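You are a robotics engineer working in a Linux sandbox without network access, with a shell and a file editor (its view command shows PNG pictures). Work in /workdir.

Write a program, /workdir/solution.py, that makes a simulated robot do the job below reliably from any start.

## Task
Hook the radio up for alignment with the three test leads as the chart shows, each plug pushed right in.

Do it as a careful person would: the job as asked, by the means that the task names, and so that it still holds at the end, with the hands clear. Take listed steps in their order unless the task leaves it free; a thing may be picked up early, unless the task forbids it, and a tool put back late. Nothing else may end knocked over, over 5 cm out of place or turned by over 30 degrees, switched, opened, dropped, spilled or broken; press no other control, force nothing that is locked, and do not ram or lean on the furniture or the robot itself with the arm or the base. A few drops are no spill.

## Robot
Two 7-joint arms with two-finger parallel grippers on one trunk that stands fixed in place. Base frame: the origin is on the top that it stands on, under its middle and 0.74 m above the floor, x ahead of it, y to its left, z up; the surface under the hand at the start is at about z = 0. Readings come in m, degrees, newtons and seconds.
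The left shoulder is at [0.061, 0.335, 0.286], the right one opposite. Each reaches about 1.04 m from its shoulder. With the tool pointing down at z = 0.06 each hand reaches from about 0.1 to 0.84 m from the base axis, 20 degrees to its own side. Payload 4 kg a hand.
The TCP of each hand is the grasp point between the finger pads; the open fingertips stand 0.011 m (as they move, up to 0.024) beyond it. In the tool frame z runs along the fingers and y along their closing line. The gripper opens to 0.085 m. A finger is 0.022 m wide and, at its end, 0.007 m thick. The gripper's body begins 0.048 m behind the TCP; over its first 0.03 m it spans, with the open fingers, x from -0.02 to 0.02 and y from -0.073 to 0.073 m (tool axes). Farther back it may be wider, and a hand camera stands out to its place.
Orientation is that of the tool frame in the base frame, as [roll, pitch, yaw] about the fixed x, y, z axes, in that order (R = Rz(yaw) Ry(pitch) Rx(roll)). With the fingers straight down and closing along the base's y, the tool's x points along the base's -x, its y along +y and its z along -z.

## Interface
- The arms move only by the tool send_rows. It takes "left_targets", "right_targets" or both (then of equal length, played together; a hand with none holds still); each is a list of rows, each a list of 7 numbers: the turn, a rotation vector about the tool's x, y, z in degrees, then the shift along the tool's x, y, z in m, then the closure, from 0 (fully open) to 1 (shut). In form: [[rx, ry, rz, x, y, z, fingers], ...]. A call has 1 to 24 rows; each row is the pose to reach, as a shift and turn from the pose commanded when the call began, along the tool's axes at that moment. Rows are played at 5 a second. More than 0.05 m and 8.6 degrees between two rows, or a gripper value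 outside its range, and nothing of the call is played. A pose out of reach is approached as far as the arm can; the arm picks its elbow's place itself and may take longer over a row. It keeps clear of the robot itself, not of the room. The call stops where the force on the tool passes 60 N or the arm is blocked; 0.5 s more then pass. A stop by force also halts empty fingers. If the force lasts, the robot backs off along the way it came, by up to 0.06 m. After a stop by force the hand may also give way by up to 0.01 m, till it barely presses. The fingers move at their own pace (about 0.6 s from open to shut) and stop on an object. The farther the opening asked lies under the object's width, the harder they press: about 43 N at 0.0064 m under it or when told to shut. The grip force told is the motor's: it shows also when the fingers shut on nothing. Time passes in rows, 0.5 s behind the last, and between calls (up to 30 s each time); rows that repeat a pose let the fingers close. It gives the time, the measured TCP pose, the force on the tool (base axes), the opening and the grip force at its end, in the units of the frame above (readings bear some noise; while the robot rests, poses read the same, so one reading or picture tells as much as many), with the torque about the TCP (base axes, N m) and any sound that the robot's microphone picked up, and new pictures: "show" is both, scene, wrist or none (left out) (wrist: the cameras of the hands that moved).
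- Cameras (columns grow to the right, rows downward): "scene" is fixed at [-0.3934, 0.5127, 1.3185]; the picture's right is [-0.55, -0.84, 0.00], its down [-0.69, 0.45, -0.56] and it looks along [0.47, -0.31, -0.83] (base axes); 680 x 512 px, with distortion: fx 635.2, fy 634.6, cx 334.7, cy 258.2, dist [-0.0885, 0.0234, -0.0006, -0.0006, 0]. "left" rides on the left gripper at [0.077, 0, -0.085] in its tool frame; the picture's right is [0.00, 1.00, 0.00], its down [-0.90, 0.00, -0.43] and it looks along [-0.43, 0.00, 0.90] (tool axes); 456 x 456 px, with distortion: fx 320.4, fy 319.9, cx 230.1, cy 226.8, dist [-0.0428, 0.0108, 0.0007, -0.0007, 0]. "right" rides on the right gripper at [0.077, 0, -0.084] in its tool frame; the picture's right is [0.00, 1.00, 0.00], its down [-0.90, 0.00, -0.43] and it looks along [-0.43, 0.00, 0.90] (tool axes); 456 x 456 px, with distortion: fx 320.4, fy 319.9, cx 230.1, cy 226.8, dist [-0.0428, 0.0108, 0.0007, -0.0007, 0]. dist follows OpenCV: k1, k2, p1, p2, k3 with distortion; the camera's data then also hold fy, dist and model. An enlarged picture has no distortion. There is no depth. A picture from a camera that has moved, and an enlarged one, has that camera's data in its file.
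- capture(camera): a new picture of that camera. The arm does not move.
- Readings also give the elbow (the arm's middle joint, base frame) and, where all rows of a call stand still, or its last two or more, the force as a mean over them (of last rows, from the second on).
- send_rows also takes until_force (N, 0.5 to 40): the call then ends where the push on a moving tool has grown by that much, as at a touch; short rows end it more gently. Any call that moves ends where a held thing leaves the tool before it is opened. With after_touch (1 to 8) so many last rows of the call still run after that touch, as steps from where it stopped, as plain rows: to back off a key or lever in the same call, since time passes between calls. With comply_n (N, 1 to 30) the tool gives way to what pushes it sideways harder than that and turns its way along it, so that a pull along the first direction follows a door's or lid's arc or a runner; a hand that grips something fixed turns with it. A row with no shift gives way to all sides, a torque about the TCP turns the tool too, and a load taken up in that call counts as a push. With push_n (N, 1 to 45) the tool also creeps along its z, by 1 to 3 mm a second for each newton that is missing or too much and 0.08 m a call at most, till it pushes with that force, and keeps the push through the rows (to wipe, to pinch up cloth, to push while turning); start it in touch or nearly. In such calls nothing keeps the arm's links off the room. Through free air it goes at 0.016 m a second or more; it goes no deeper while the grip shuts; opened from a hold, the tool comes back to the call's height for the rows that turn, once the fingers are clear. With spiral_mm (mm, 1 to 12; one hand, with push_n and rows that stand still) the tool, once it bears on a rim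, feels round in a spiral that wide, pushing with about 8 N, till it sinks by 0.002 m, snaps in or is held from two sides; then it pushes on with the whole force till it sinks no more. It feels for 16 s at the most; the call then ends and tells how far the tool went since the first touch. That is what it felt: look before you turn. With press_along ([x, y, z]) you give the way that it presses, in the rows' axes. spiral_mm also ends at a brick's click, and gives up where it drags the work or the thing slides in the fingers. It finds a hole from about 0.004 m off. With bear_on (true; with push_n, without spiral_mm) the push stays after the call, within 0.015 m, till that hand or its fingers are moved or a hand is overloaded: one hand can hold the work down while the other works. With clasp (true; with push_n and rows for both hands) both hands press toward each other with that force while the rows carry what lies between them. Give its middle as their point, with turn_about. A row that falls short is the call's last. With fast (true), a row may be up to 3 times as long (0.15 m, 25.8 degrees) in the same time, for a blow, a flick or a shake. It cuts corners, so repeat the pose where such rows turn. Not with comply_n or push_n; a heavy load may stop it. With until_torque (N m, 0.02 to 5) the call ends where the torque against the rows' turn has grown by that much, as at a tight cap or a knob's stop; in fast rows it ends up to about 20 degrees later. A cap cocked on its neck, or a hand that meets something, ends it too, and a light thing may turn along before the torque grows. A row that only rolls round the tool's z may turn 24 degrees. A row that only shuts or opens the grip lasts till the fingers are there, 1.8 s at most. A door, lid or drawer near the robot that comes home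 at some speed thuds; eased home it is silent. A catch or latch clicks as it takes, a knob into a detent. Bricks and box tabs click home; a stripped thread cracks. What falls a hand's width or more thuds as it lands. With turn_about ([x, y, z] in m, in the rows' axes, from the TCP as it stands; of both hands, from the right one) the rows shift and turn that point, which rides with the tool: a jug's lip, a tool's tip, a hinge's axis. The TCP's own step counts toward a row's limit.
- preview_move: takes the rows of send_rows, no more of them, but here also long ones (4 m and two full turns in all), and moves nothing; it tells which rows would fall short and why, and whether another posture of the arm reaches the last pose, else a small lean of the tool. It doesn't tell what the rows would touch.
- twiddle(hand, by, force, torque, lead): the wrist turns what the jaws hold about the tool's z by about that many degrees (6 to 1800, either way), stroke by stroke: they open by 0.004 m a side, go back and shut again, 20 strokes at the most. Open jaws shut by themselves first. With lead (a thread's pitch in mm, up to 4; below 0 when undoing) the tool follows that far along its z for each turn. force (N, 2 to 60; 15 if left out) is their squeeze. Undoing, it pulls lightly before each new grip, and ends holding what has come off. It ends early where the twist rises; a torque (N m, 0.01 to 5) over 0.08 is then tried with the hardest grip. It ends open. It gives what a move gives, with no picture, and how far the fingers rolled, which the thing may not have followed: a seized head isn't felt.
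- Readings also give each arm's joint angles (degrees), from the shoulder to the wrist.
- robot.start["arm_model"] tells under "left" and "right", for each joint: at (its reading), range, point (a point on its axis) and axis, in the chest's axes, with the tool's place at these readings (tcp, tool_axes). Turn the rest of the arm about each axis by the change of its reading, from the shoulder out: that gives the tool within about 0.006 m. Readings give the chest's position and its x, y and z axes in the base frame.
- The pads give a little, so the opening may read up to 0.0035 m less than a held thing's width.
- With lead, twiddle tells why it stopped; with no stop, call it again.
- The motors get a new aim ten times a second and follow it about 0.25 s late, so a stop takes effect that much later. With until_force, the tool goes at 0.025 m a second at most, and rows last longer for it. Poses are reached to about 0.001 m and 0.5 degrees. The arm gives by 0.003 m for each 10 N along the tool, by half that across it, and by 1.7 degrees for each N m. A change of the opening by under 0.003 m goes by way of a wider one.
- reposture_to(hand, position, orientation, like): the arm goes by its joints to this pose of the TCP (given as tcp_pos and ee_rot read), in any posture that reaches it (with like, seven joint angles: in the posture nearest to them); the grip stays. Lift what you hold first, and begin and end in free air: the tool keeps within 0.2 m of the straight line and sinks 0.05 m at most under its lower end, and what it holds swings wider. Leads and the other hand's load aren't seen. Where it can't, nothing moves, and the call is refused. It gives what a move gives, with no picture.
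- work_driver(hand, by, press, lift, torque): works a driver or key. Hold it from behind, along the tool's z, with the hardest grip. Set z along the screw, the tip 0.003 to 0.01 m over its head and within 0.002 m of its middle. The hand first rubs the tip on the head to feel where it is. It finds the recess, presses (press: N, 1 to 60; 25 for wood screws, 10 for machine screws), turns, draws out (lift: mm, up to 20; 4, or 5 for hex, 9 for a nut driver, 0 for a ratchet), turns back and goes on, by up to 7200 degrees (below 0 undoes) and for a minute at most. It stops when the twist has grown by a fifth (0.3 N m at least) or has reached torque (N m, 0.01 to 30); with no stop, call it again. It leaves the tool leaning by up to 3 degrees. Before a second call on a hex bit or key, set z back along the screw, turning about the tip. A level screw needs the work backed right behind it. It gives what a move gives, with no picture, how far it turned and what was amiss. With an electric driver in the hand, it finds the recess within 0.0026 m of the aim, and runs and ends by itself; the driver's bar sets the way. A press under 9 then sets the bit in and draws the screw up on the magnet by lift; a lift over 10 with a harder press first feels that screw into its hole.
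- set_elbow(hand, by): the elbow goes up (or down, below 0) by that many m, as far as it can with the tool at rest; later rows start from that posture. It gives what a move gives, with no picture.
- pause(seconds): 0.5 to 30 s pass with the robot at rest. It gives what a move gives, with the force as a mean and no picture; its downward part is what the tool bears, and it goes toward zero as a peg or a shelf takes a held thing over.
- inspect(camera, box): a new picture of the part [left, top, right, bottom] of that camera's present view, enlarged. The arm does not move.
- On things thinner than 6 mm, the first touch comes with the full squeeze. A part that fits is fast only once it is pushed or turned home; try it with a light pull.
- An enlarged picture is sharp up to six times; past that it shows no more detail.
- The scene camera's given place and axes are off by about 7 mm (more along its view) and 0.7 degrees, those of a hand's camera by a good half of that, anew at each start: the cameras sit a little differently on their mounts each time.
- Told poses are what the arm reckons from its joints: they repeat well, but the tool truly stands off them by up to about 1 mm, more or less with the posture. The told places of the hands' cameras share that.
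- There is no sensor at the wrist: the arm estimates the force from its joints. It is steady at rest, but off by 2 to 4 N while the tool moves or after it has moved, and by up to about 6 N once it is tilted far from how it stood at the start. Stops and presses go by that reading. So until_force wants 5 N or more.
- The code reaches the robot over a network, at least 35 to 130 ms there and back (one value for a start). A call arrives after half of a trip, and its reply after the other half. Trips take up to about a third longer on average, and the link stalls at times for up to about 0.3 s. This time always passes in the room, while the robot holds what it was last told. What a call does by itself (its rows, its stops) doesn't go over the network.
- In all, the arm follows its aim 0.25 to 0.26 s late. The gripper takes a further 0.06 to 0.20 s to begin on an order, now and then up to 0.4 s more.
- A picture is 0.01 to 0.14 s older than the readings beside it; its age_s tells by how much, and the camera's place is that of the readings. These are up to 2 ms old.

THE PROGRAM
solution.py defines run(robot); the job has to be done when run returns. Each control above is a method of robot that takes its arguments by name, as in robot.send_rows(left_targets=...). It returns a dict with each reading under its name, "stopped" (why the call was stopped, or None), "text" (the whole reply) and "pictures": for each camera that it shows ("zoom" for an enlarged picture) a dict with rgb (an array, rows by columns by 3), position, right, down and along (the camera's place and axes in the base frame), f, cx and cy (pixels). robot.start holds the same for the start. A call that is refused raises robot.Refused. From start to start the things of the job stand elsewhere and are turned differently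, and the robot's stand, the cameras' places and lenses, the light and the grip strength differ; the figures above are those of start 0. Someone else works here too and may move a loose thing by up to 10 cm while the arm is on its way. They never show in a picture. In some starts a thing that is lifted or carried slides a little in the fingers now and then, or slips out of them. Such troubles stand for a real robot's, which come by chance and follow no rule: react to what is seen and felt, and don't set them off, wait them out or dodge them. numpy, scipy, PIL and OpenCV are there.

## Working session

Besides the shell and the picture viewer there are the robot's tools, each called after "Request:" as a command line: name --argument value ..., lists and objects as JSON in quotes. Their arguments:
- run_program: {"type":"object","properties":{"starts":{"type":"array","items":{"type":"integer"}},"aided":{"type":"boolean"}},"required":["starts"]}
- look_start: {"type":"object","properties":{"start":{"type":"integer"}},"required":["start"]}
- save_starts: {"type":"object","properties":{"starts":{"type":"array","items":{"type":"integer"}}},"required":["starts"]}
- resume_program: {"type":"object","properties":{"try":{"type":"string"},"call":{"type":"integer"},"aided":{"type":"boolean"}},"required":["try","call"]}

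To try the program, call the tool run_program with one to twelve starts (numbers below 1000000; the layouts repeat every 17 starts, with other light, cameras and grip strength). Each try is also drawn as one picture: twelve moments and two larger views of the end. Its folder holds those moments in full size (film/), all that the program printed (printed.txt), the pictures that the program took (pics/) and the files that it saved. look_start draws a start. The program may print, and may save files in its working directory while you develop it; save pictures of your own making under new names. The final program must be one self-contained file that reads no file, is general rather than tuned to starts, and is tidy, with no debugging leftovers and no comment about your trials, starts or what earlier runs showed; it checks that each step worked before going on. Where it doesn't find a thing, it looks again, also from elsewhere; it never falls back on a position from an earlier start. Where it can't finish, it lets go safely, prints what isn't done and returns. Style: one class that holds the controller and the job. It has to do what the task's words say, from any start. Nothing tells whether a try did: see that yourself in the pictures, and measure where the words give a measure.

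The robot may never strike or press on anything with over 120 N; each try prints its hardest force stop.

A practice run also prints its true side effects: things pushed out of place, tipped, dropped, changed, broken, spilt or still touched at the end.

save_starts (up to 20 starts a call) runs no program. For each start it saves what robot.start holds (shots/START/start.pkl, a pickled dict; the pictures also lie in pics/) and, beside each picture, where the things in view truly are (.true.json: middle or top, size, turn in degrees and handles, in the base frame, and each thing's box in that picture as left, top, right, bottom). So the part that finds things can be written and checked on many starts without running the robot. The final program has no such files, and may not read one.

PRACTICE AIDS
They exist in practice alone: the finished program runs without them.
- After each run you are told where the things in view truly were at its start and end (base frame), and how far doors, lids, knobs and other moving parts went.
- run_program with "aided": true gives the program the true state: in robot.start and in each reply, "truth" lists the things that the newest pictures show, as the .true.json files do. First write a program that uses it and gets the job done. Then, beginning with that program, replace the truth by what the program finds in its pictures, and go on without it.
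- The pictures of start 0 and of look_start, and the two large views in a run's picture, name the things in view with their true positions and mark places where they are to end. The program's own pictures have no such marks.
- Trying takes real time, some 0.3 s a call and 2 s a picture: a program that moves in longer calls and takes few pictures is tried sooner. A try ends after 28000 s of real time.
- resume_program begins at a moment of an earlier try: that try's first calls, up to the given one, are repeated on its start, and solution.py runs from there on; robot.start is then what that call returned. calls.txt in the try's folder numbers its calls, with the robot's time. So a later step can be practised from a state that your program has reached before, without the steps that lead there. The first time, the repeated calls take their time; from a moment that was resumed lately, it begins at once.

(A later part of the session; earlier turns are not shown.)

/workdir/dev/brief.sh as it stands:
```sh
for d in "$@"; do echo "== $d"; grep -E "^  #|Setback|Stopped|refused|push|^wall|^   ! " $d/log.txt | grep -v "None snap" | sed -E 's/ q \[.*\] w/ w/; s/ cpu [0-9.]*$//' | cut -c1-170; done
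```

Request:
run_program --starts '[50015,51001,52004,53009,54012,55015,56015,57005,58015,59003,60008,61003]'

```text
start 50015: the program ran to its end; ended at 428 s after 262 calls; force stops 0; side effects: none; picture: runs/034_start50015/film.png
truly, at the start (base frame, m): red test lead middle [0.378, 0.461, 0.003]; red plug middle [0.264, 0.485, 0.007], turned -89.0 degrees; red plug middle [0.265, 0.43, 0.007], turned -89.0 degrees; yellow test lead middle [0.472, 0.406, 0.003]; yellow plug middle [0.347, 0.419, 0.007], turned -85.0 degrees; yellow plug middle [0.353, 0.365, 0.007], turned -83.0 degrees; blue test lead middle [0.246, -0.508, 0.003]; blue plug middle [0.117, -0.516, 0.007], turned -63.0 degrees; blue plug middle [0.142, -0.565, 0.007], turned -63.0 degrees; test speaker middle [0.225, -0.4, 0.04], turned -90.0 degrees; signal generator middle [0.222, 0.145, 0.046], turned -90.0 degrees
truly, at the end (base frame, m): red test lead middle [0.227, 0.06, 0.098]; red plug middle [0.182, 0.107, 0.084], turned 111.0 degrees; red plug middle [0.183, 0.025, 0.084], turned 62.0 degrees; yellow test lead middle [0.234, -0.165, 0.105]; yellow plug middle [0.183, -0.095, 0.074], turned 140.0 degrees; yellow plug middle [0.184, -0.23, 0.074], turned 39.0 degrees; blue test lead middle [0.234, -0.339, 0.103]; blue plug middle [0.184, -0.29, 0.074], turned 146.0 degrees; blue plug middle [0.185, -0.4, 0.074], turned 39.0 degrees; test speaker middle [0.225, -0.4, 0.04], turned -90.0 degrees; output meter middle [0.224, -0.23, 0.046], turned -90.0 degrees; hook-up chart middle [0.44, -0.143, 0.133], turned -91.0 degrees; signal generator middle [0.222, 0.145, 0.046], turned -90.0 degrees
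All six plugs are in.

start 51001: the program ran to its end; ended at 430 s after 256 calls; force stops 0; side effects: none; picture: runs/034_start51001/film.png
truly, at the start (base frame, m): red test lead middle [0.378, 0.461, 0.003]; red plug middle [0.264, 0.485, 0.007], turned -89.0 degrees; red plug middle [0.265, 0.43, 0.007], turned -89.0 degrees; yellow test lead middle [0.472, 0.406, 0.003]; yellow plug middle [0.347, 0.419, 0.007], turned -85.0 degrees; yellow plug middle [0.353, 0.365, 0.007], turned -83.0 degrees; blue test lead middle [0.246, -0.508, 0.003]; blue plug middle [0.117, -0.516, 0.007], turned -63.0 degrees; blue plug middle [0.142, -0.565, 0.007], turned -63.0 degrees; signal generator middle [0.222, 0.145, 0.046], turned -90.0 degrees; test speaker middle [0.225, -0.4, 0.04], turned -90.0 degrees
truly, at the end (base frame, m): red test lead middle [0.227, 0.06, 0.1]; red plug middle [0.183, 0.025, 0.084], turned 55.0 degrees; yellow test lead middle [0.235, -0.166, 0.104]; yellow plug middle [0.183, -0.095, 0.074], turned 140.0 degrees; yellow plug middle [0.184, -0.23, 0.074], turned 39.0 degrees; blue test lead middle [0.233, -0.339, 0.102]; blue plug middle [0.184, -0.29, 0.074], turned 137.0 degrees; blue plug middle [0.185, -0.4, 0.074], turned 39.0 degrees; test speaker middle [0.225, -0.4, 0.04], turned -90.0 degrees; output meter middle [0.224, -0.23, 0.046], turned -90.0 degrees; hook-up chart middle [0.44, -0.143, 0.133], turned -91.0 degrees; signal generator middle [0.222, 0.145, 0.046], turned -90.0 degrees
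All six plugs are in.

start 52004: the program ran to its end; ended at 439 s after 261 calls; force stops 0; side effects: none; picture: runs/034_start52004/film.png
truly, at the start (base frame, m): red test lead middle [0.378, 0.461, 0.003]; red plug middle [0.264, 0.485, 0.007], turned -89.0 degrees; red plug middle [0.265, 0.43, 0.007], turned -89.0 degrees; yellow test lead middle [0.472, 0.406, 0.003]; yellow plug middle [0.347, 0.419, 0.007], turned -85.0 degrees; yellow plug middle [0.353, 0.365, 0.007], turned -83.0 degrees; blue test lead middle [0.246, -0.508, 0.003]; blue plug middle [0.117, -0.516, 0.007], turned -63.0 degrees; blue plug middle [0.142, -0.565, 0.007], turned -63.0 degrees; test speaker middle [0.225, -0.4, 0.04], turned -90.0 degrees; signal generator middle [0.222, 0.145, 0.046], turned -90.0 degrees; hook-up chart middle [0.44, -0.143, 0.133], turned -91.0 degrees
truly, at the end (base frame, m): red test lead middle [0.227, 0.061, 0.1]; red plug middle [0.183, 0.025, 0.084], turned 51.0 degrees; yellow test lead middle [0.235, -0.165, 0.103]; yellow plug middle [0.183, -0.095, 0.074], turned 141.0 degrees; yellow plug middle [0.184, -0.23, 0.074], turned 36.0 degrees; blue test lead middle [0.232, -0.347, 0.098]; blue plug middle [0.184, -0.29, 0.074], turned 138.0 degrees; blue plug middle [0.185, -0.4, 0.074], turned 39.0 degrees; test speaker middle [0.225, -0.4, 0.04], turned -90.0 degrees; output meter middle [0.224, -0.23, 0.046], turned -90.0 degrees; hook-up chart middle [0.44, -0.143, 0.133], turned -91.0 degrees; signal generator middle [0.222, 0.145, 0.046], turned -90.0 degrees
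All six plugs are in.

start 53009: the program ran to its end; ended at 453 s after 251 calls; force stops 0; side effects: none; picture: runs/034_start53009/film.png
truly, at the start (base frame, m): red test lead middle [0.362, 0.56, 0.004]; red plug middle [0.251, 0.602, 0.007], turned -102.0 degrees; red plug middle [0.249, 0.554, 0.007], turned -102.0 degrees; yellow test lead middle [0.274, 0.562, 0.003]; yellow plug middle [0.152, 0.526, 0.007], turned -61.0 degrees; yellow plug middle [0.179, 0.478, 0.007], turned -61.0 degrees; blue test lead middle [0.467, -0.418, 0.003]; blue plug middle [0.342, -0.44, 0.007], turned -68.0 degrees; blue plug middle [0.363, -0.491, 0.007], turned -68.0 degrees; hook-up chart middle [0.44, 0.068, 0.133], turned -89.0 degrees; portable radio middle [0.229, 0.077, 0.046], turned -91.0 degrees; output meter middle [0.225, -0.117, 0.046], turned -91.0 degrees; test board middle [0.227, -0.01, 0.006], turned -91.0 degrees; signal generator middle [0.234, 0.257, 0.046], turned -91.0 degrees; folded blue t-shirt middle [0.239, 0.938, 0.029], turned -89.0 degrees; test speaker middle [0.221, -0.287, 0.04], turned -91.0 degrees
truly, at the end (base frame, m): red test lead middle [0.239, 0.17, 0.1]; red plug middle [0.193, 0.22, 0.084], turned 111.0 degrees; red plug middle [0.191, 0.138, 0.084], turned 21.0 degrees; yellow test lead middle [0.233, -0.05, 0.106]; yellow plug middle [0.188, 0.018, 0.074], turned 121.0 degrees; yellow plug middle [0.185, -0.117, 0.074], turned 39.0 degrees; blue test lead middle [0.232, -0.226, 0.103]; blue plug middle [0.183, -0.177, 0.074], turned 170.0 degrees; blue plug middle [0.181, -0.287, 0.074], turned 58.0 degrees; test speaker middle [0.22, -0.287, 0.04], turned -91.0 degrees; signal generator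 middle [0.233, 0.257, 0.046], turned -91.0 degrees
All six plugs are in.

start 54012: the program ran to its end; ended at 445 s after 258 calls; force stops 0; side effects: none; picture: runs/034_start54012/film.png
truly, at the start (base frame, m): red test lead middle [0.362, 0.56, 0.004]; red plug middle [0.251, 0.602, 0.007], turned -102.0 degrees; red plug middle [0.249, 0.554, 0.007], turned -102.0 degrees; yellow test lead middle [0.274, 0.562, 0.003]; yellow plug middle [0.152, 0.526, 0.007], turned -61.0 degrees; yellow plug middle [0.179, 0.478, 0.007], turned -61.0 degrees; blue test lead middle [0.467, -0.418, 0.003]; blue plug middle [0.342, -0.44, 0.007], turned -68.0 degrees; blue plug middle [0.363, -0.491, 0.007], turned -68.0 degrees; hook-up chart middle [0.44, 0.068, 0.133], turned -89.0 degrees; portable radio middle [0.229, 0.077, 0.046], turned -91.0 degrees; test board middle [0.227, -0.01, 0.006], turned -91.0 degrees; output meter middle [0.225, -0.117, 0.046], turned -91.0 degrees; signal generator middle [0.234, 0.257, 0.046], turned -91.0 degrees; test speaker middle [0.221, -0.287, 0.04], turned -91.0 degrees
truly, at the end (base frame, m): red test lead middle [0.24, 0.174, 0.101]; red plug middle [0.193, 0.22, 0.084], turned 112.0 degrees; red plug middle [0.191, 0.138, 0.084], turned 17.0 degrees; yellow test lead middle [0.234, -0.051, 0.105]; yellow plug middle [0.188, 0.018, 0.074], turned 121.0 degrees; yellow plug middle [0.185, -0.117, 0.074], turned 32.0 degrees; blue test lead middle [0.232, -0.227, 0.103]; blue plug middle [0.183, -0.177, 0.074], turned 169.0 degrees; blue plug middle [0.181, -0.287, 0.074], turned 60.0 degrees; test speaker middle [0.221, -0.288, 0.04], turned -91.0 degrees; signal generator middle [0.234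, 0.257, 0.046], turned -91.0 degrees
All six plugs are in.

start 55015: the program ran to its end; ended at 519 s after 276 calls; force stops 0; side effects: none; picture: runs/034_start55015/film.png
truly, at the start (base frame, m): red test lead middle [0.362, 0.56, 0.004]; red plug middle [0.251, 0.602, 0.007], turned -102.0 degrees; red plug middle [0.249, 0.554, 0.007], turned -102.0 degrees; yellow test lead middle [0.274, 0.562, 0.003]; yellow plug middle [0.152, 0.526, 0.007], turned -61.0 degrees; yellow plug middle [0.179, 0.478, 0.007], turned -61.0 degrees; blue test lead middle [0.467, -0.418, 0.003]; blue plug middle [0.342, -0.44, 0.007], turned -68.0 degrees; blue plug middle [0.363, -0.491, 0.007], turned -68.0 degrees; hook-up chart middle [0.44, 0.068, 0.133], turned -89.0 degrees; portable radio middle [0.229, 0.077, 0.046], turned -91.0 degrees; test board middle [0.227, -0.01, 0.006], turned -91.0 degrees; output meter middle [0.225, -0.117, 0.046], turned -91.0 degrees; folded blue t-shirt middle [0.239, 0.938, 0.029], turned -89.0 degrees; folded blue t-shirt middle [0.246, 0.941, 0.009], turned -91.0 degrees; signal generator middle [0.234, 0.257, 0.046], turned -91.0 degrees
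truly, at the end (base frame, m): red test lead middle [0.13, 0.165, 0.098]; red plug middle [0.191, 0.139, 0.084], turned 105.0 degrees; red plug middle [0.192, 0.22, 0.084], turned 111.0 degrees; yellow test lead middle [0.236, -0.054, 0.105]; yellow plug middle [0.188, 0.018, 0.074], turned 133.0 degrees; yellow plug middle [0.184, -0.117, 0.074], turned 30.0 degrees; blue test lead middle [0.232, -0.226, 0.102]; blue plug middle [0.182, -0.177, 0.074], turned 178.0 degrees; blue plug middle [0.181, -0.287, 0.074], turned 58.0 degrees; test speaker middle [0.221, -0.287, 0.04], turned -91.0 degrees; signal generator middle [0.233, 0.257, 0.046], turned -91.0 degrees
Setback: no red plug is found where a hand can grip it.
Setback: no red plug is found where a hand can grip it.
All six plugs are in.

start 56015: the program ran to its end; ended at 379 s after 228 calls; force stops 0; side effects: none; picture: runs/034_start56015/film.png
truly, at the start (base frame, m): red test lead middle [0.27, 0.414, 0.003]; red plug middle [0.16, 0.415, 0.007], turned -88.0 degrees; red plug middle [0.162, 0.36, 0.007], turned -88.0 degrees; yellow test lead middle [0.376, 0.29, 0.003]; yellow plug middle [0.282, 0.374, 0.007], turned -120.0 degrees; yellow plug middle [0.255, 0.326, 0.007], turned -120.0 degrees; blue test lead middle [0.401, -0.556, 0.003]; blue plug middle [0.278, -0.527, 0.007], turned -91.0 degrees; blue plug middle [0.278, -0.582, 0.007], turned -91.0 degrees; hook-up chart middle [0.446, -0.091, 0.133], turned -89.0 degrees; output meter middle [0.229, -0.22, 0.046], turned -92.0 degrees; signal generator middle [0.239, 0.155, 0.046], turned -92.0 degrees; portable radio middle [0.234, -0.025, 0.046], turned -92.0 degrees; test board middle [0.232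, -0.113, 0.006], turned -92.0 degrees; test speaker middle [0.225, -0.39, 0.04], turned -92.0 degrees
truly, at the end (base frame, m): red test lead middle [0.233, 0.06, 0.098]; red plug middle [0.198, 0.118, 0.084], turned 121.0 degrees; red plug middle [0.196, 0.036, 0.084], turned 72.0 degrees; yellow test lead middle [0.242, -0.156, 0.105]; yellow plug middle [0.193, -0.084, 0.074], turned 141.0 degrees; yellow plug middle [0.19, -0.219, 0.074], turned 34.0 degrees; blue test lead middle [0.239, -0.326, 0.103]; blue plug middle [0.188, -0.279, 0.074], turned -177.0 degrees; blue plug middle [0.185, -0.389, 0.074], turned 39.0 degrees; test speaker middle [0.225, -0.39, 0.04], turned -92.0 degrees; output meter middle [0.229, -0.22, 0.046], turned -91.0 degrees; signal generator middle [0.239, 0.155, 0.046], turned -91.0 degrees
All six plugs are in.

start 57005: the program ran to its end; ended at 408 s after 238 calls; force stops 0; side effects: none; picture: runs/034_start57005/film.png
truly, at the start (base frame, m): red test lead middle [0.426, 0.591, 0.003]; red plug middle [0.31, 0.602, 0.007], turned -82.0 degrees; red plug middle [0.318, 0.548, 0.007], turned -82.0 degrees; yellow test lead middle [0.454, 0.477, 0.003]; yellow plug middle [0.327, 0.473, 0.007], turned -75.0 degrees; yellow plug middle [0.341, 0.419, 0.007], turned -75.0 degrees; blue test lead middle [0.438, -0.527, 0.003]; blue plug middle [0.33, -0.462, 0.007], turned -108.0 degrees; blue plug middle [0.312, -0.514, 0.007], turned -108.0 degrees; hook-up chart middle [0.444, 0.137, 0.133], turned -91.0 degrees; folded blue t-shirt middle [0.239, 0.938, 0.029], turned -89.0 degrees; output meter middle [0.231, -0.116, 0.046], turned -89.0 degrees; folded blue t-shirt middle [0.246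, 0.941, 0.009], turned -91.0 degrees; portable radio middle [0.229, 0.079, 0.046], turned -89.0 degrees; test board middle [0.23, -0.009, 0.006], turned -89.0 degrees; test speaker middle [0.233, -0.286, 0.04], turned -89.0 degrees
truly, at the end (base frame, m): red test lead middle [0.237, 0.169, 0.1]; red plug middle [0.188, 0.22, 0.084], turned 121.0 degrees; red plug middle [0.188, 0.138, 0.084], turned 27.0 degrees; yellow test lead middle [0.239, -0.05, 0.106]; yellow plug middle [0.19, 0.018, 0.074], turned 121.0 degrees; yellow plug middle [0.191, -0.117, 0.074], turned 46.0 degrees; blue test lead middle [0.242, -0.226, 0.102]; blue plug middle [0.192, -0.177, 0.074], turned 172.0 degrees; blue plug middle [0.193, -0.287, 0.074], turned 58.0 degrees; test speaker middle [0.233, -0.286, 0.04], turned -89.0 degrees; signal generator middle [0.227, 0.259, 0.046], turned -89.0 degrees; hook-up chart middle [0.444, 0.137, 0.133], turned -91.0 degrees
All six plugs are in.

start 58015: the program ran to its end; ended at 388 s after 226 calls; force stops 0; side effects: none; picture: runs/034_start58015/film.png
truly, at the start (base frame, m): red test lead middle [0.381, 0.43, 0.003]; red plug middle [0.292, 0.502, 0.007], turned -112.0 degrees; red plug middle [0.266, 0.452, 0.007], turned -114.0 degrees; yellow test lead middle [0.385, 0.387, 0.005]; yellow plug middle [0.26, 0.407, 0.007], turned -91.0 degrees; yellow plug middle [0.264, 0.351, 0.007], turned -84.0 degrees; blue test lead middle [0.392, -0.584, 0.003]; blue plug middle [0.273, -0.541, 0.007], turned -97.0 degrees; blue plug middle [0.266, -0.596, 0.007], turned -97.0 degrees; hook-up chart middle [0.448, -0.056, 0.133], turned -87.0 degrees; signal generator middle [0.236, 0.162, 0.046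], turned -91.0 degrees; portable radio middle [0.233, -0.018, 0.046], turned -91.0 degrees; output meter middle [0.231, -0.213, 0.046], turned -91.0 degrees; test board middle [0.232, -0.106, 0.006], turned -91.0 degrees
truly, at the end (base frame, m): red test lead middle [0.24, 0.075, 0.099]; red plug middle [0.195, 0.124, 0.084], turned 111.0 degrees; red plug middle [0.194, 0.042, 0.084], turned 59.0 degrees; yellow test lead middle [0.243, -0.148, 0.105]; yellow plug middle [0.193, -0.078, 0.074], turned 141.0 degrees; yellow plug middle [0.191, -0.213, 0.074], turned 38.0 degrees; blue test lead middle [0.242, -0.322, 0.103]; blue plug middle [0.191, -0.273, 0.074], turned -176.0 degrees; blue plug middle [0.189, -0.383, 0.074], turned 39.0 degrees; test speaker middle [0.229, -0.384, 0.04], turned -91.0 degrees; output meter middle [0.231, -0.214, 0.046], turned -91.0 degrees; signal generator middle [0.235, 0.161, 0.046], turned -91.0 degrees
All six plugs are in.

start 59003: the program ran to its end; ended at 382 s after 234 calls; force stops 0; side effects: none; picture: runs/034_start59003/film.png
truly, at the start (base frame, m): red test lead middle [0.351, 0.512, 0.003]; red plug middle [0.274, 0.601, 0.007], turned -125.0 degrees; red plug middle [0.243, 0.556, 0.007], turned -125.0 degrees; yellow test lead middle [0.371, 0.406, 0.003]; yellow plug middle [0.263, 0.472, 0.007], turned -109.0 degrees; yellow plug middle [0.245, 0.42, 0.007], turned -109.0 degrees; blue test lead middle [0.314, -0.448, 0.003]; blue plug middle [0.191, -0.478, 0.007], turned -64.0 degrees; blue plug middle [0.215, -0.528, 0.007], turned -64.0 degrees; signal generator middle [0.223, 0.263, 0.046], turned -89.0 degrees; test speaker middle [0.232, -0.282, 0.04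], turned -89.0 degrees
truly, at the end (base frame, m): red test lead middle [0.231, 0.186, 0.102]; red plug middle [0.184, 0.224, 0.084], turned 112.0 degrees; red plug middle [0.185, 0.142, 0.084], turned 15.0 degrees; yellow test lead middle [0.24, -0.047, 0.118]; yellow plug middle [0.187, 0.022, 0.074], turned 121.0 degrees; yellow plug middle [0.19, -0.113, 0.074], turned 4.0 degrees; blue test lead middle [0.241, -0.222, 0.102]; blue plug middle [0.192, -0.283, 0.074], turned 59.0 degrees; test speaker middle [0.232, -0.282, 0.04], turned -89.0 degrees; signal generator middle [0.223, 0.263, 0.046], turned -89.0 degrees
All six plugs are in.

start 60008: the program ran to its end; ended at 401 s after 248 calls; force stops 0; side effects: none; picture: runs/034_start60008/film.png
truly, at the start (base frame, m): red test lead middle [0.349, 0.456, 0.003]; red plug middle [0.233, 0.458, 0.007], turned -105.0 degrees; yellow test lead middle [0.401, 0.317, 0.003]; yellow plug middle [0.299, 0.392, 0.007], turned -114.0 degrees; yellow plug middle [0.277, 0.342, 0.007], turned -114.0 degrees; blue test lead middle [0.458, -0.63, 0.003]; blue plug middle [0.361, -0.55, 0.007], turned -117.0 degrees; blue plug middle [0.336, -0.599, 0.007], turned -117.0 degrees; hook-up chart middle [0.449, -0.078, 0.133], turned -93.0 degrees; signal generator middle [0.236, 0.182, 0.046], turned -90.0 degrees; output meter middle [0.235, -0.193, 0.046], turned -90.0 degrees; portable radio middle [0.236, 0.002, 0.046], turned -90.0 degrees; test board middle [0.236, -0.086, 0.006], turned -90.0 degrees; test speaker middle [0.235, -0.363, 0.04], turned -90.0 degrees
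truly, at the end (base frame, m): red test lead middle [0.24, 0.096, 0.099]; red plug middle [0.196, 0.144, 0.084], turned 111.0 degrees; red plug middle [0.196, 0.062, 0.084], turned 57.0 degrees; yellow test lead middle [0.246, -0.128, 0.104]; yellow plug middle [0.196, -0.058, 0.074], turned 141.0 degrees; yellow plug middle [0.195, -0.194, 0.074], turned 37.0 degrees; blue test lead middle [0.248, -0.295, 0.102]; blue plug middle [0.195, -0.254, 0.074], turned -172.0 degrees; blue plug middle [0.195, -0.363, 0.074], turned 40.0 degrees; test speaker middle [0.235, -0.364, 0.04], turned -90.0 degrees; output meter middle [0.235, -0.194, 0.046], turned -90.0 degrees; signal generator middle [0.236, 0.181, 0.046], turned -90.0 degrees
All six plugs are in.

start 61003: the program ran to its end; ended at 417 s after 235 calls; force stops 0; side effects: none; picture: runs/034_start61003/film.png
truly, at the start (base frame, m): red test lead middle [0.226, 0.603, 0.003]; red plug middle [0.133, 0.673, 0.007], turned -113.0 degrees; red plug middle [0.111, 0.622, 0.007], turned -113.0 degrees; yellow test lead middle [0.48, 0.504, 0.003]; yellow plug middle [0.389, 0.592, 0.007], turned -121.0 degrees; yellow plug middle [0.36, 0.545, 0.007], turned -121.0 degrees; blue test lead middle [0.473, -0.362, 0.003]; blue plug middle [0.349, -0.34, 0.007], turned -88.0 degrees; blue plug middle [0.351, -0.395, 0.007], turned -88.0 degrees; hook-up chart middle [0.436, 0.136, 0.133], turned -88.0 degrees; output meter middle [0.23, 0.013, 0.046], turned -90.0 degrees; test speaker middle [0.23, -0.157, 0.04], turned -90.0 degrees; test board middle [0.23, 0.12, 0.006], turned -90.0 degrees; portable radio middle [0.23, 0.208, 0.046], turned -90.0 degrees
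truly, at the end (base frame, m): red test lead middle [0.243, 0.303, 0.102]; red plug middle [0.19, 0.35, 0.084], turned 142.0 degrees; red plug middle [0.19, 0.268, 0.084], turned -40.0 degrees; yellow test lead middle [0.228, 0.073, 0.101]; yellow plug middle [0.19, 0.148, 0.074], turned 111.0 degrees; yellow plug middle [0.19, 0.013, 0.074], turned 74.0 degrees; blue test lead middle [0.236, -0.101, 0.101]; blue plug middle [0.19, -0.047, 0.074], turned 153.0 degrees; blue plug middle [0.19, -0.157, 0.074], turned 69.0 degrees; signal generator middle [0.23, 0.388, 0.046], turned -90.0 degrees; test speaker middle [0.23, -0.157, 0.04], turned -90.0 degrees; portable radio middle [0.23, 0.208, 0.046], turned -90.0 degrees; hook-up chart middle [0.436, 0.136, 0.133], turned -88.0 degrees
All six plugs are in.
```

```bash
cd /workdir && ls dev && wc -l dev/p*.py && bash dev/brief.sh runs/034_start55015 | head -120
```

```text
aided.py
all.sh
b_board.png
base.py
brief.sh
build.sh
c_board.png
cloud.py
debug.py
e1.py
e2.py
e3.py
e4.py
e5.py
e5h.py
e6.py
ed.py
expo.py
g2.py
g3.py
grips.py
inject.py
layouts.txt
lib.py
m0.png
m1.png
m2.png
mock.py
mock0.py
mont.py
nums.py
ortho.py
p1_head.py
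p2_room.py
p3_vis.py
p4_ctrl.py
p4_old.py
p5_see.py
p6_job.py
p6_old.py
pk.py
quiet.py
rand.py
rand.sh
rep.py
resume.txt
rod.py
smoke.py
stats.py
t.py
t2.py
t3.py
tile.py
v.png
x1.py
x2.py
   153 dev/p1_head.py
    81 dev/p2_room.py
   427 dev/p3_vis.py
   302 dev/p4_ctrl.py
   256 dev/p4_old.py
   185 dev/p5_see.py
   425 dev/p6_job.py
   204 dev/p6_old.py
     8 dev/pk.py
  2041 total
== runs/034_start55015
  #0 18.9 left look over the bench [0.204 0.18  0.394] way -180 w 0.0852
  #5 22.2 right look over the bench [ 0.204 -0.18   0.395] way 180 w 0.0852
  #7 30.1 left its rest [0.301 0.45  0.339] way -90 w 0.0852
  #8 39.8 right look for the blue lead [ 0.173 -0.482  0.358] way -0 w 0.0852
  #14 52.6 right the blue plug [ 0.4   -0.475  0.071] way 158 w 0.0343
  #21 68.4 right lift the lead [ 0.281 -0.523  0.529] way -170 w 0.0137
  #23 74.2 right offer the lead [ 0.241 -0.21   0.529] way 120 w 0.0139
  #25 84.8 left watch the hanging plug [ 0.285 -0.08   0.344] way 75 w 0.0604
  #31 89.2 left the hanging plug [ 0.274 -0.126  0.251] way 76 w 0.0604
  #38 101.5 right bring its plug down [ 0.225 -0.344  0.274] way 60 w 0.0139
  #41 104.9 left watch IN [ 0.223 -0.096  0.238] way 44 w 0.0139
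  #43 108.9 right IN [ 0.201 -0.295  0.146] way 30 w 0.0139
   push True [ 0.1  0.2 15.4]
  #58 128.9 right withdraw [ 0.233 -0.436  0.219] way 30 w 0.0336
  #60 133.3 left lay out the slack [ 0.365 -0.145  0.184] way 105 w 0.0139
  #61 135.4 right watch OUT [ 0.307 -0.374  0.264] way 30 w 0.0336
  #63 139.6 left OUT [ 0.187 -0.165  0.149] way 90 w 0.0139
   push True [-0.6 -0.1 15.6]
  #79 161.9 left withdraw [ 0.263 -0.015  0.29 ] way 90 w 0.0343
  #80 165.6 right its rest [ 0.301 -0.45   0.34 ] way 0 w 0.0336
  #82 171.0 left look for the red lead [0.303 0.402 0.346] way 120 w 0.0848
  #85 175.1 right look for the red lead [ 0.172 -0.482  0.358] way -0 w 0.0852
  #87 179.0 left look for the red lead [0.141 0.126 0.348] way 60 w 0.0848
  #89 183.6 left its rest [0.301 0.45  0.341] way 135 w 0.0848
  #90 187.4 right look for the red lead [ 0.129 -0.274  0.358] way -60 w 0.0852
  #92 191.4 right its rest [ 0.3   -0.45   0.341] way 0 w 0.0852
  #93 195.8 left look for the red lead [0.396 0.372 0.347] way 60 w 0.0848
  #95 197.7 right look for the red lead [ 0.343 -0.455  0.359] way -0 w 0.0852
  #97 204.7 right look for the red lead [ 0.183 -0.08   0.359] way -120 w 0.0852
Setback: no red plug is found where a hand can grip it.
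  #100 209.2 right its rest [ 0.298 -0.451  0.339] way -45 w 0.0852
  #101 211.6 left look for the red lead [0.263 0.394 0.348] way 90 w 0.0848
  #103 214.9 right look for the red lead [ 0.172 -0.482  0.358] way -0 w 0.0852
  #105 220.1 left look for the red lead [0.105 0.194 0.349] way -0 w 0.0848
  #107 225.2 left its rest [0.299 0.452 0.339] way 90 w 0.0848
  #108 228.8 right look for the red lead [ 0.131 -0.273  0.358] way -60 w 0.0852
  #110 231.8 right its rest [ 0.3   -0.451  0.339] way -45 w 0.0852
  #111 234.4 left look for the red lead [0.395 0.371 0.348] way 60 w 0.0848
  #113 238.1 right look for the red lead [ 0.343 -0.455  0.358] way -0 w 0.0852
  #115 243.3 right look for the red lead [ 0.142 -0.087  0.361] way -90 w 0.0852
Setback: no red plug is found where a hand can grip it.
  #117 248.3 right its rest [ 0.301 -0.45   0.339] way -0 w 0.0852
  #118 250.6 left look for the yellow lead [0.226 0.406 0.347] way 60 w 0.0848
  #124 262.3 left the yellow plug [0.196 0.551 0.068] way -151 w 0.034
  #131 277.3 left lift the lead [0.16  0.534 0.53 ] way -170 w 0.0139
  #133 288.1 left offer the lead [ 0.299 -0.077  0.528] way 90 w 0.0139
  #136 293.8 right watch the hanging plug [ 0.358 -0.206  0.351] way 60 w 0.06
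  #141 298.3 right the hanging plug [ 0.329 -0.155  0.239] way 45 w 0.06
  #148 308.7 left bring its plug down [0.318 0.052 0.267] way 60 w 0.0139
  #151 312.1 left watch 15 OHM [0.225 0.076 0.239] way 45 w 0.0139
  #153 315.7 right 15 OHM [ 0.201 -0.118  0.15 ] way 10 w 0.0144
   push True [ 0.4 -0.  15.6]
  #169 337.2 right withdraw [ 0.271 -0.244  0.23 ] way 10 w 0.0336
  #171 341.6 left lay out the slack [ 0.368 -0.017  0.184] way 105 w 0.0139
  #172 344.0 right watch SPEAKER [ 0.31  -0.179  0.264] way 30 w 0.0336
  #174 348.6 left SPEAKER [0.203 0.031 0.15 ] way 40 w 0.0139
   push True [ 0.3  0.  16. ]
  #190 369.9 left withdraw [0.308 0.171 0.228] way 40 w 0.0336
  #191 373.2 right its rest [ 0.3  -0.45  0.34] way 45 w 0.0336
  #193 378.9 left look for the red lead [0.264 0.394 0.347] way 90 w 0.0852
  #196 382.7 right look for the red lead [ 0.187 -0.443  0.357] way 30 w 0.0852
  #198 387.8 left look for the red lead [0.106 0.194 0.347] way 0 w 0.0852
  #200 393.0 left its rest [0.3   0.45  0.341] way 90 w 0.0852
  #201 396.5 right look for the red lead [ 0.096 -0.201  0.359] way -0 w 0.0852
  #203 400.2 right its rest [ 0.299 -0.451  0.339] way 45 w 0.0852
  #204 402.9 left look for the red lead [0.396 0.373 0.347] way 60 w 0.0852
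  #208 411.1 left the red plug [0.239 0.524 0.067] way 148 w 0.0343
  #214 426.2 left lift the lead [0.221 0.526 0.53 ] way -170 w 0.0137
  #216 433.2 left offer the lead [0.239 0.173 0.53 ] way 120 w 0.0139
  #219 439.2 right watch the hanging plug [0.291 0.037 0.356] way 75 w 0.06
  #224 443.5 right the hanging plug [0.28  0.104 0.254] way 75 w 0.06
  #231 454.1 left bring its plug down [0.293 0.319 0.28 ] way 60 w 0.0139
  #234 457.4 right watch RF OUT [0.229 0.063 0.227] way 45 w 0.0139
  #236 461.7 left RF OUT [0.21  0.227 0.13 ] way 20 w 0.0139
   push True [ 0.2  0.1 15.5]
  #251 478.7 left withdraw [0.24  0.358 0.228] way 20 w 0.0336
  #253 483.1 right lay out the slack [0.373 0.082 0.185] way 105 w 0.0139
  #254 485.7 left watch AERIAL [0.243 0.362 0.257] way 45 w 0.0336
  #256 491.2 right AERIAL [0.204 0.133 0.131] way 30 w 0.0139
   push True [ 0.3 -0.1 16. ]
  #273 511.2 right withdraw [ 0.311 -0.004  0.232] way 30 w 0.0343
  #274 514.5 left its rest [0.3   0.451 0.341] way 45 w 0.0336
  #275 518.9 right its rest [ 0.301 -0.451  0.34 ] way 90 w 0.0343
wall 855 {'send_rows': [171, 665.4], 'inspect': [98, 109.1], 'reposture_to': [1, 2.6], 'pause': [6, 7.8]}
```

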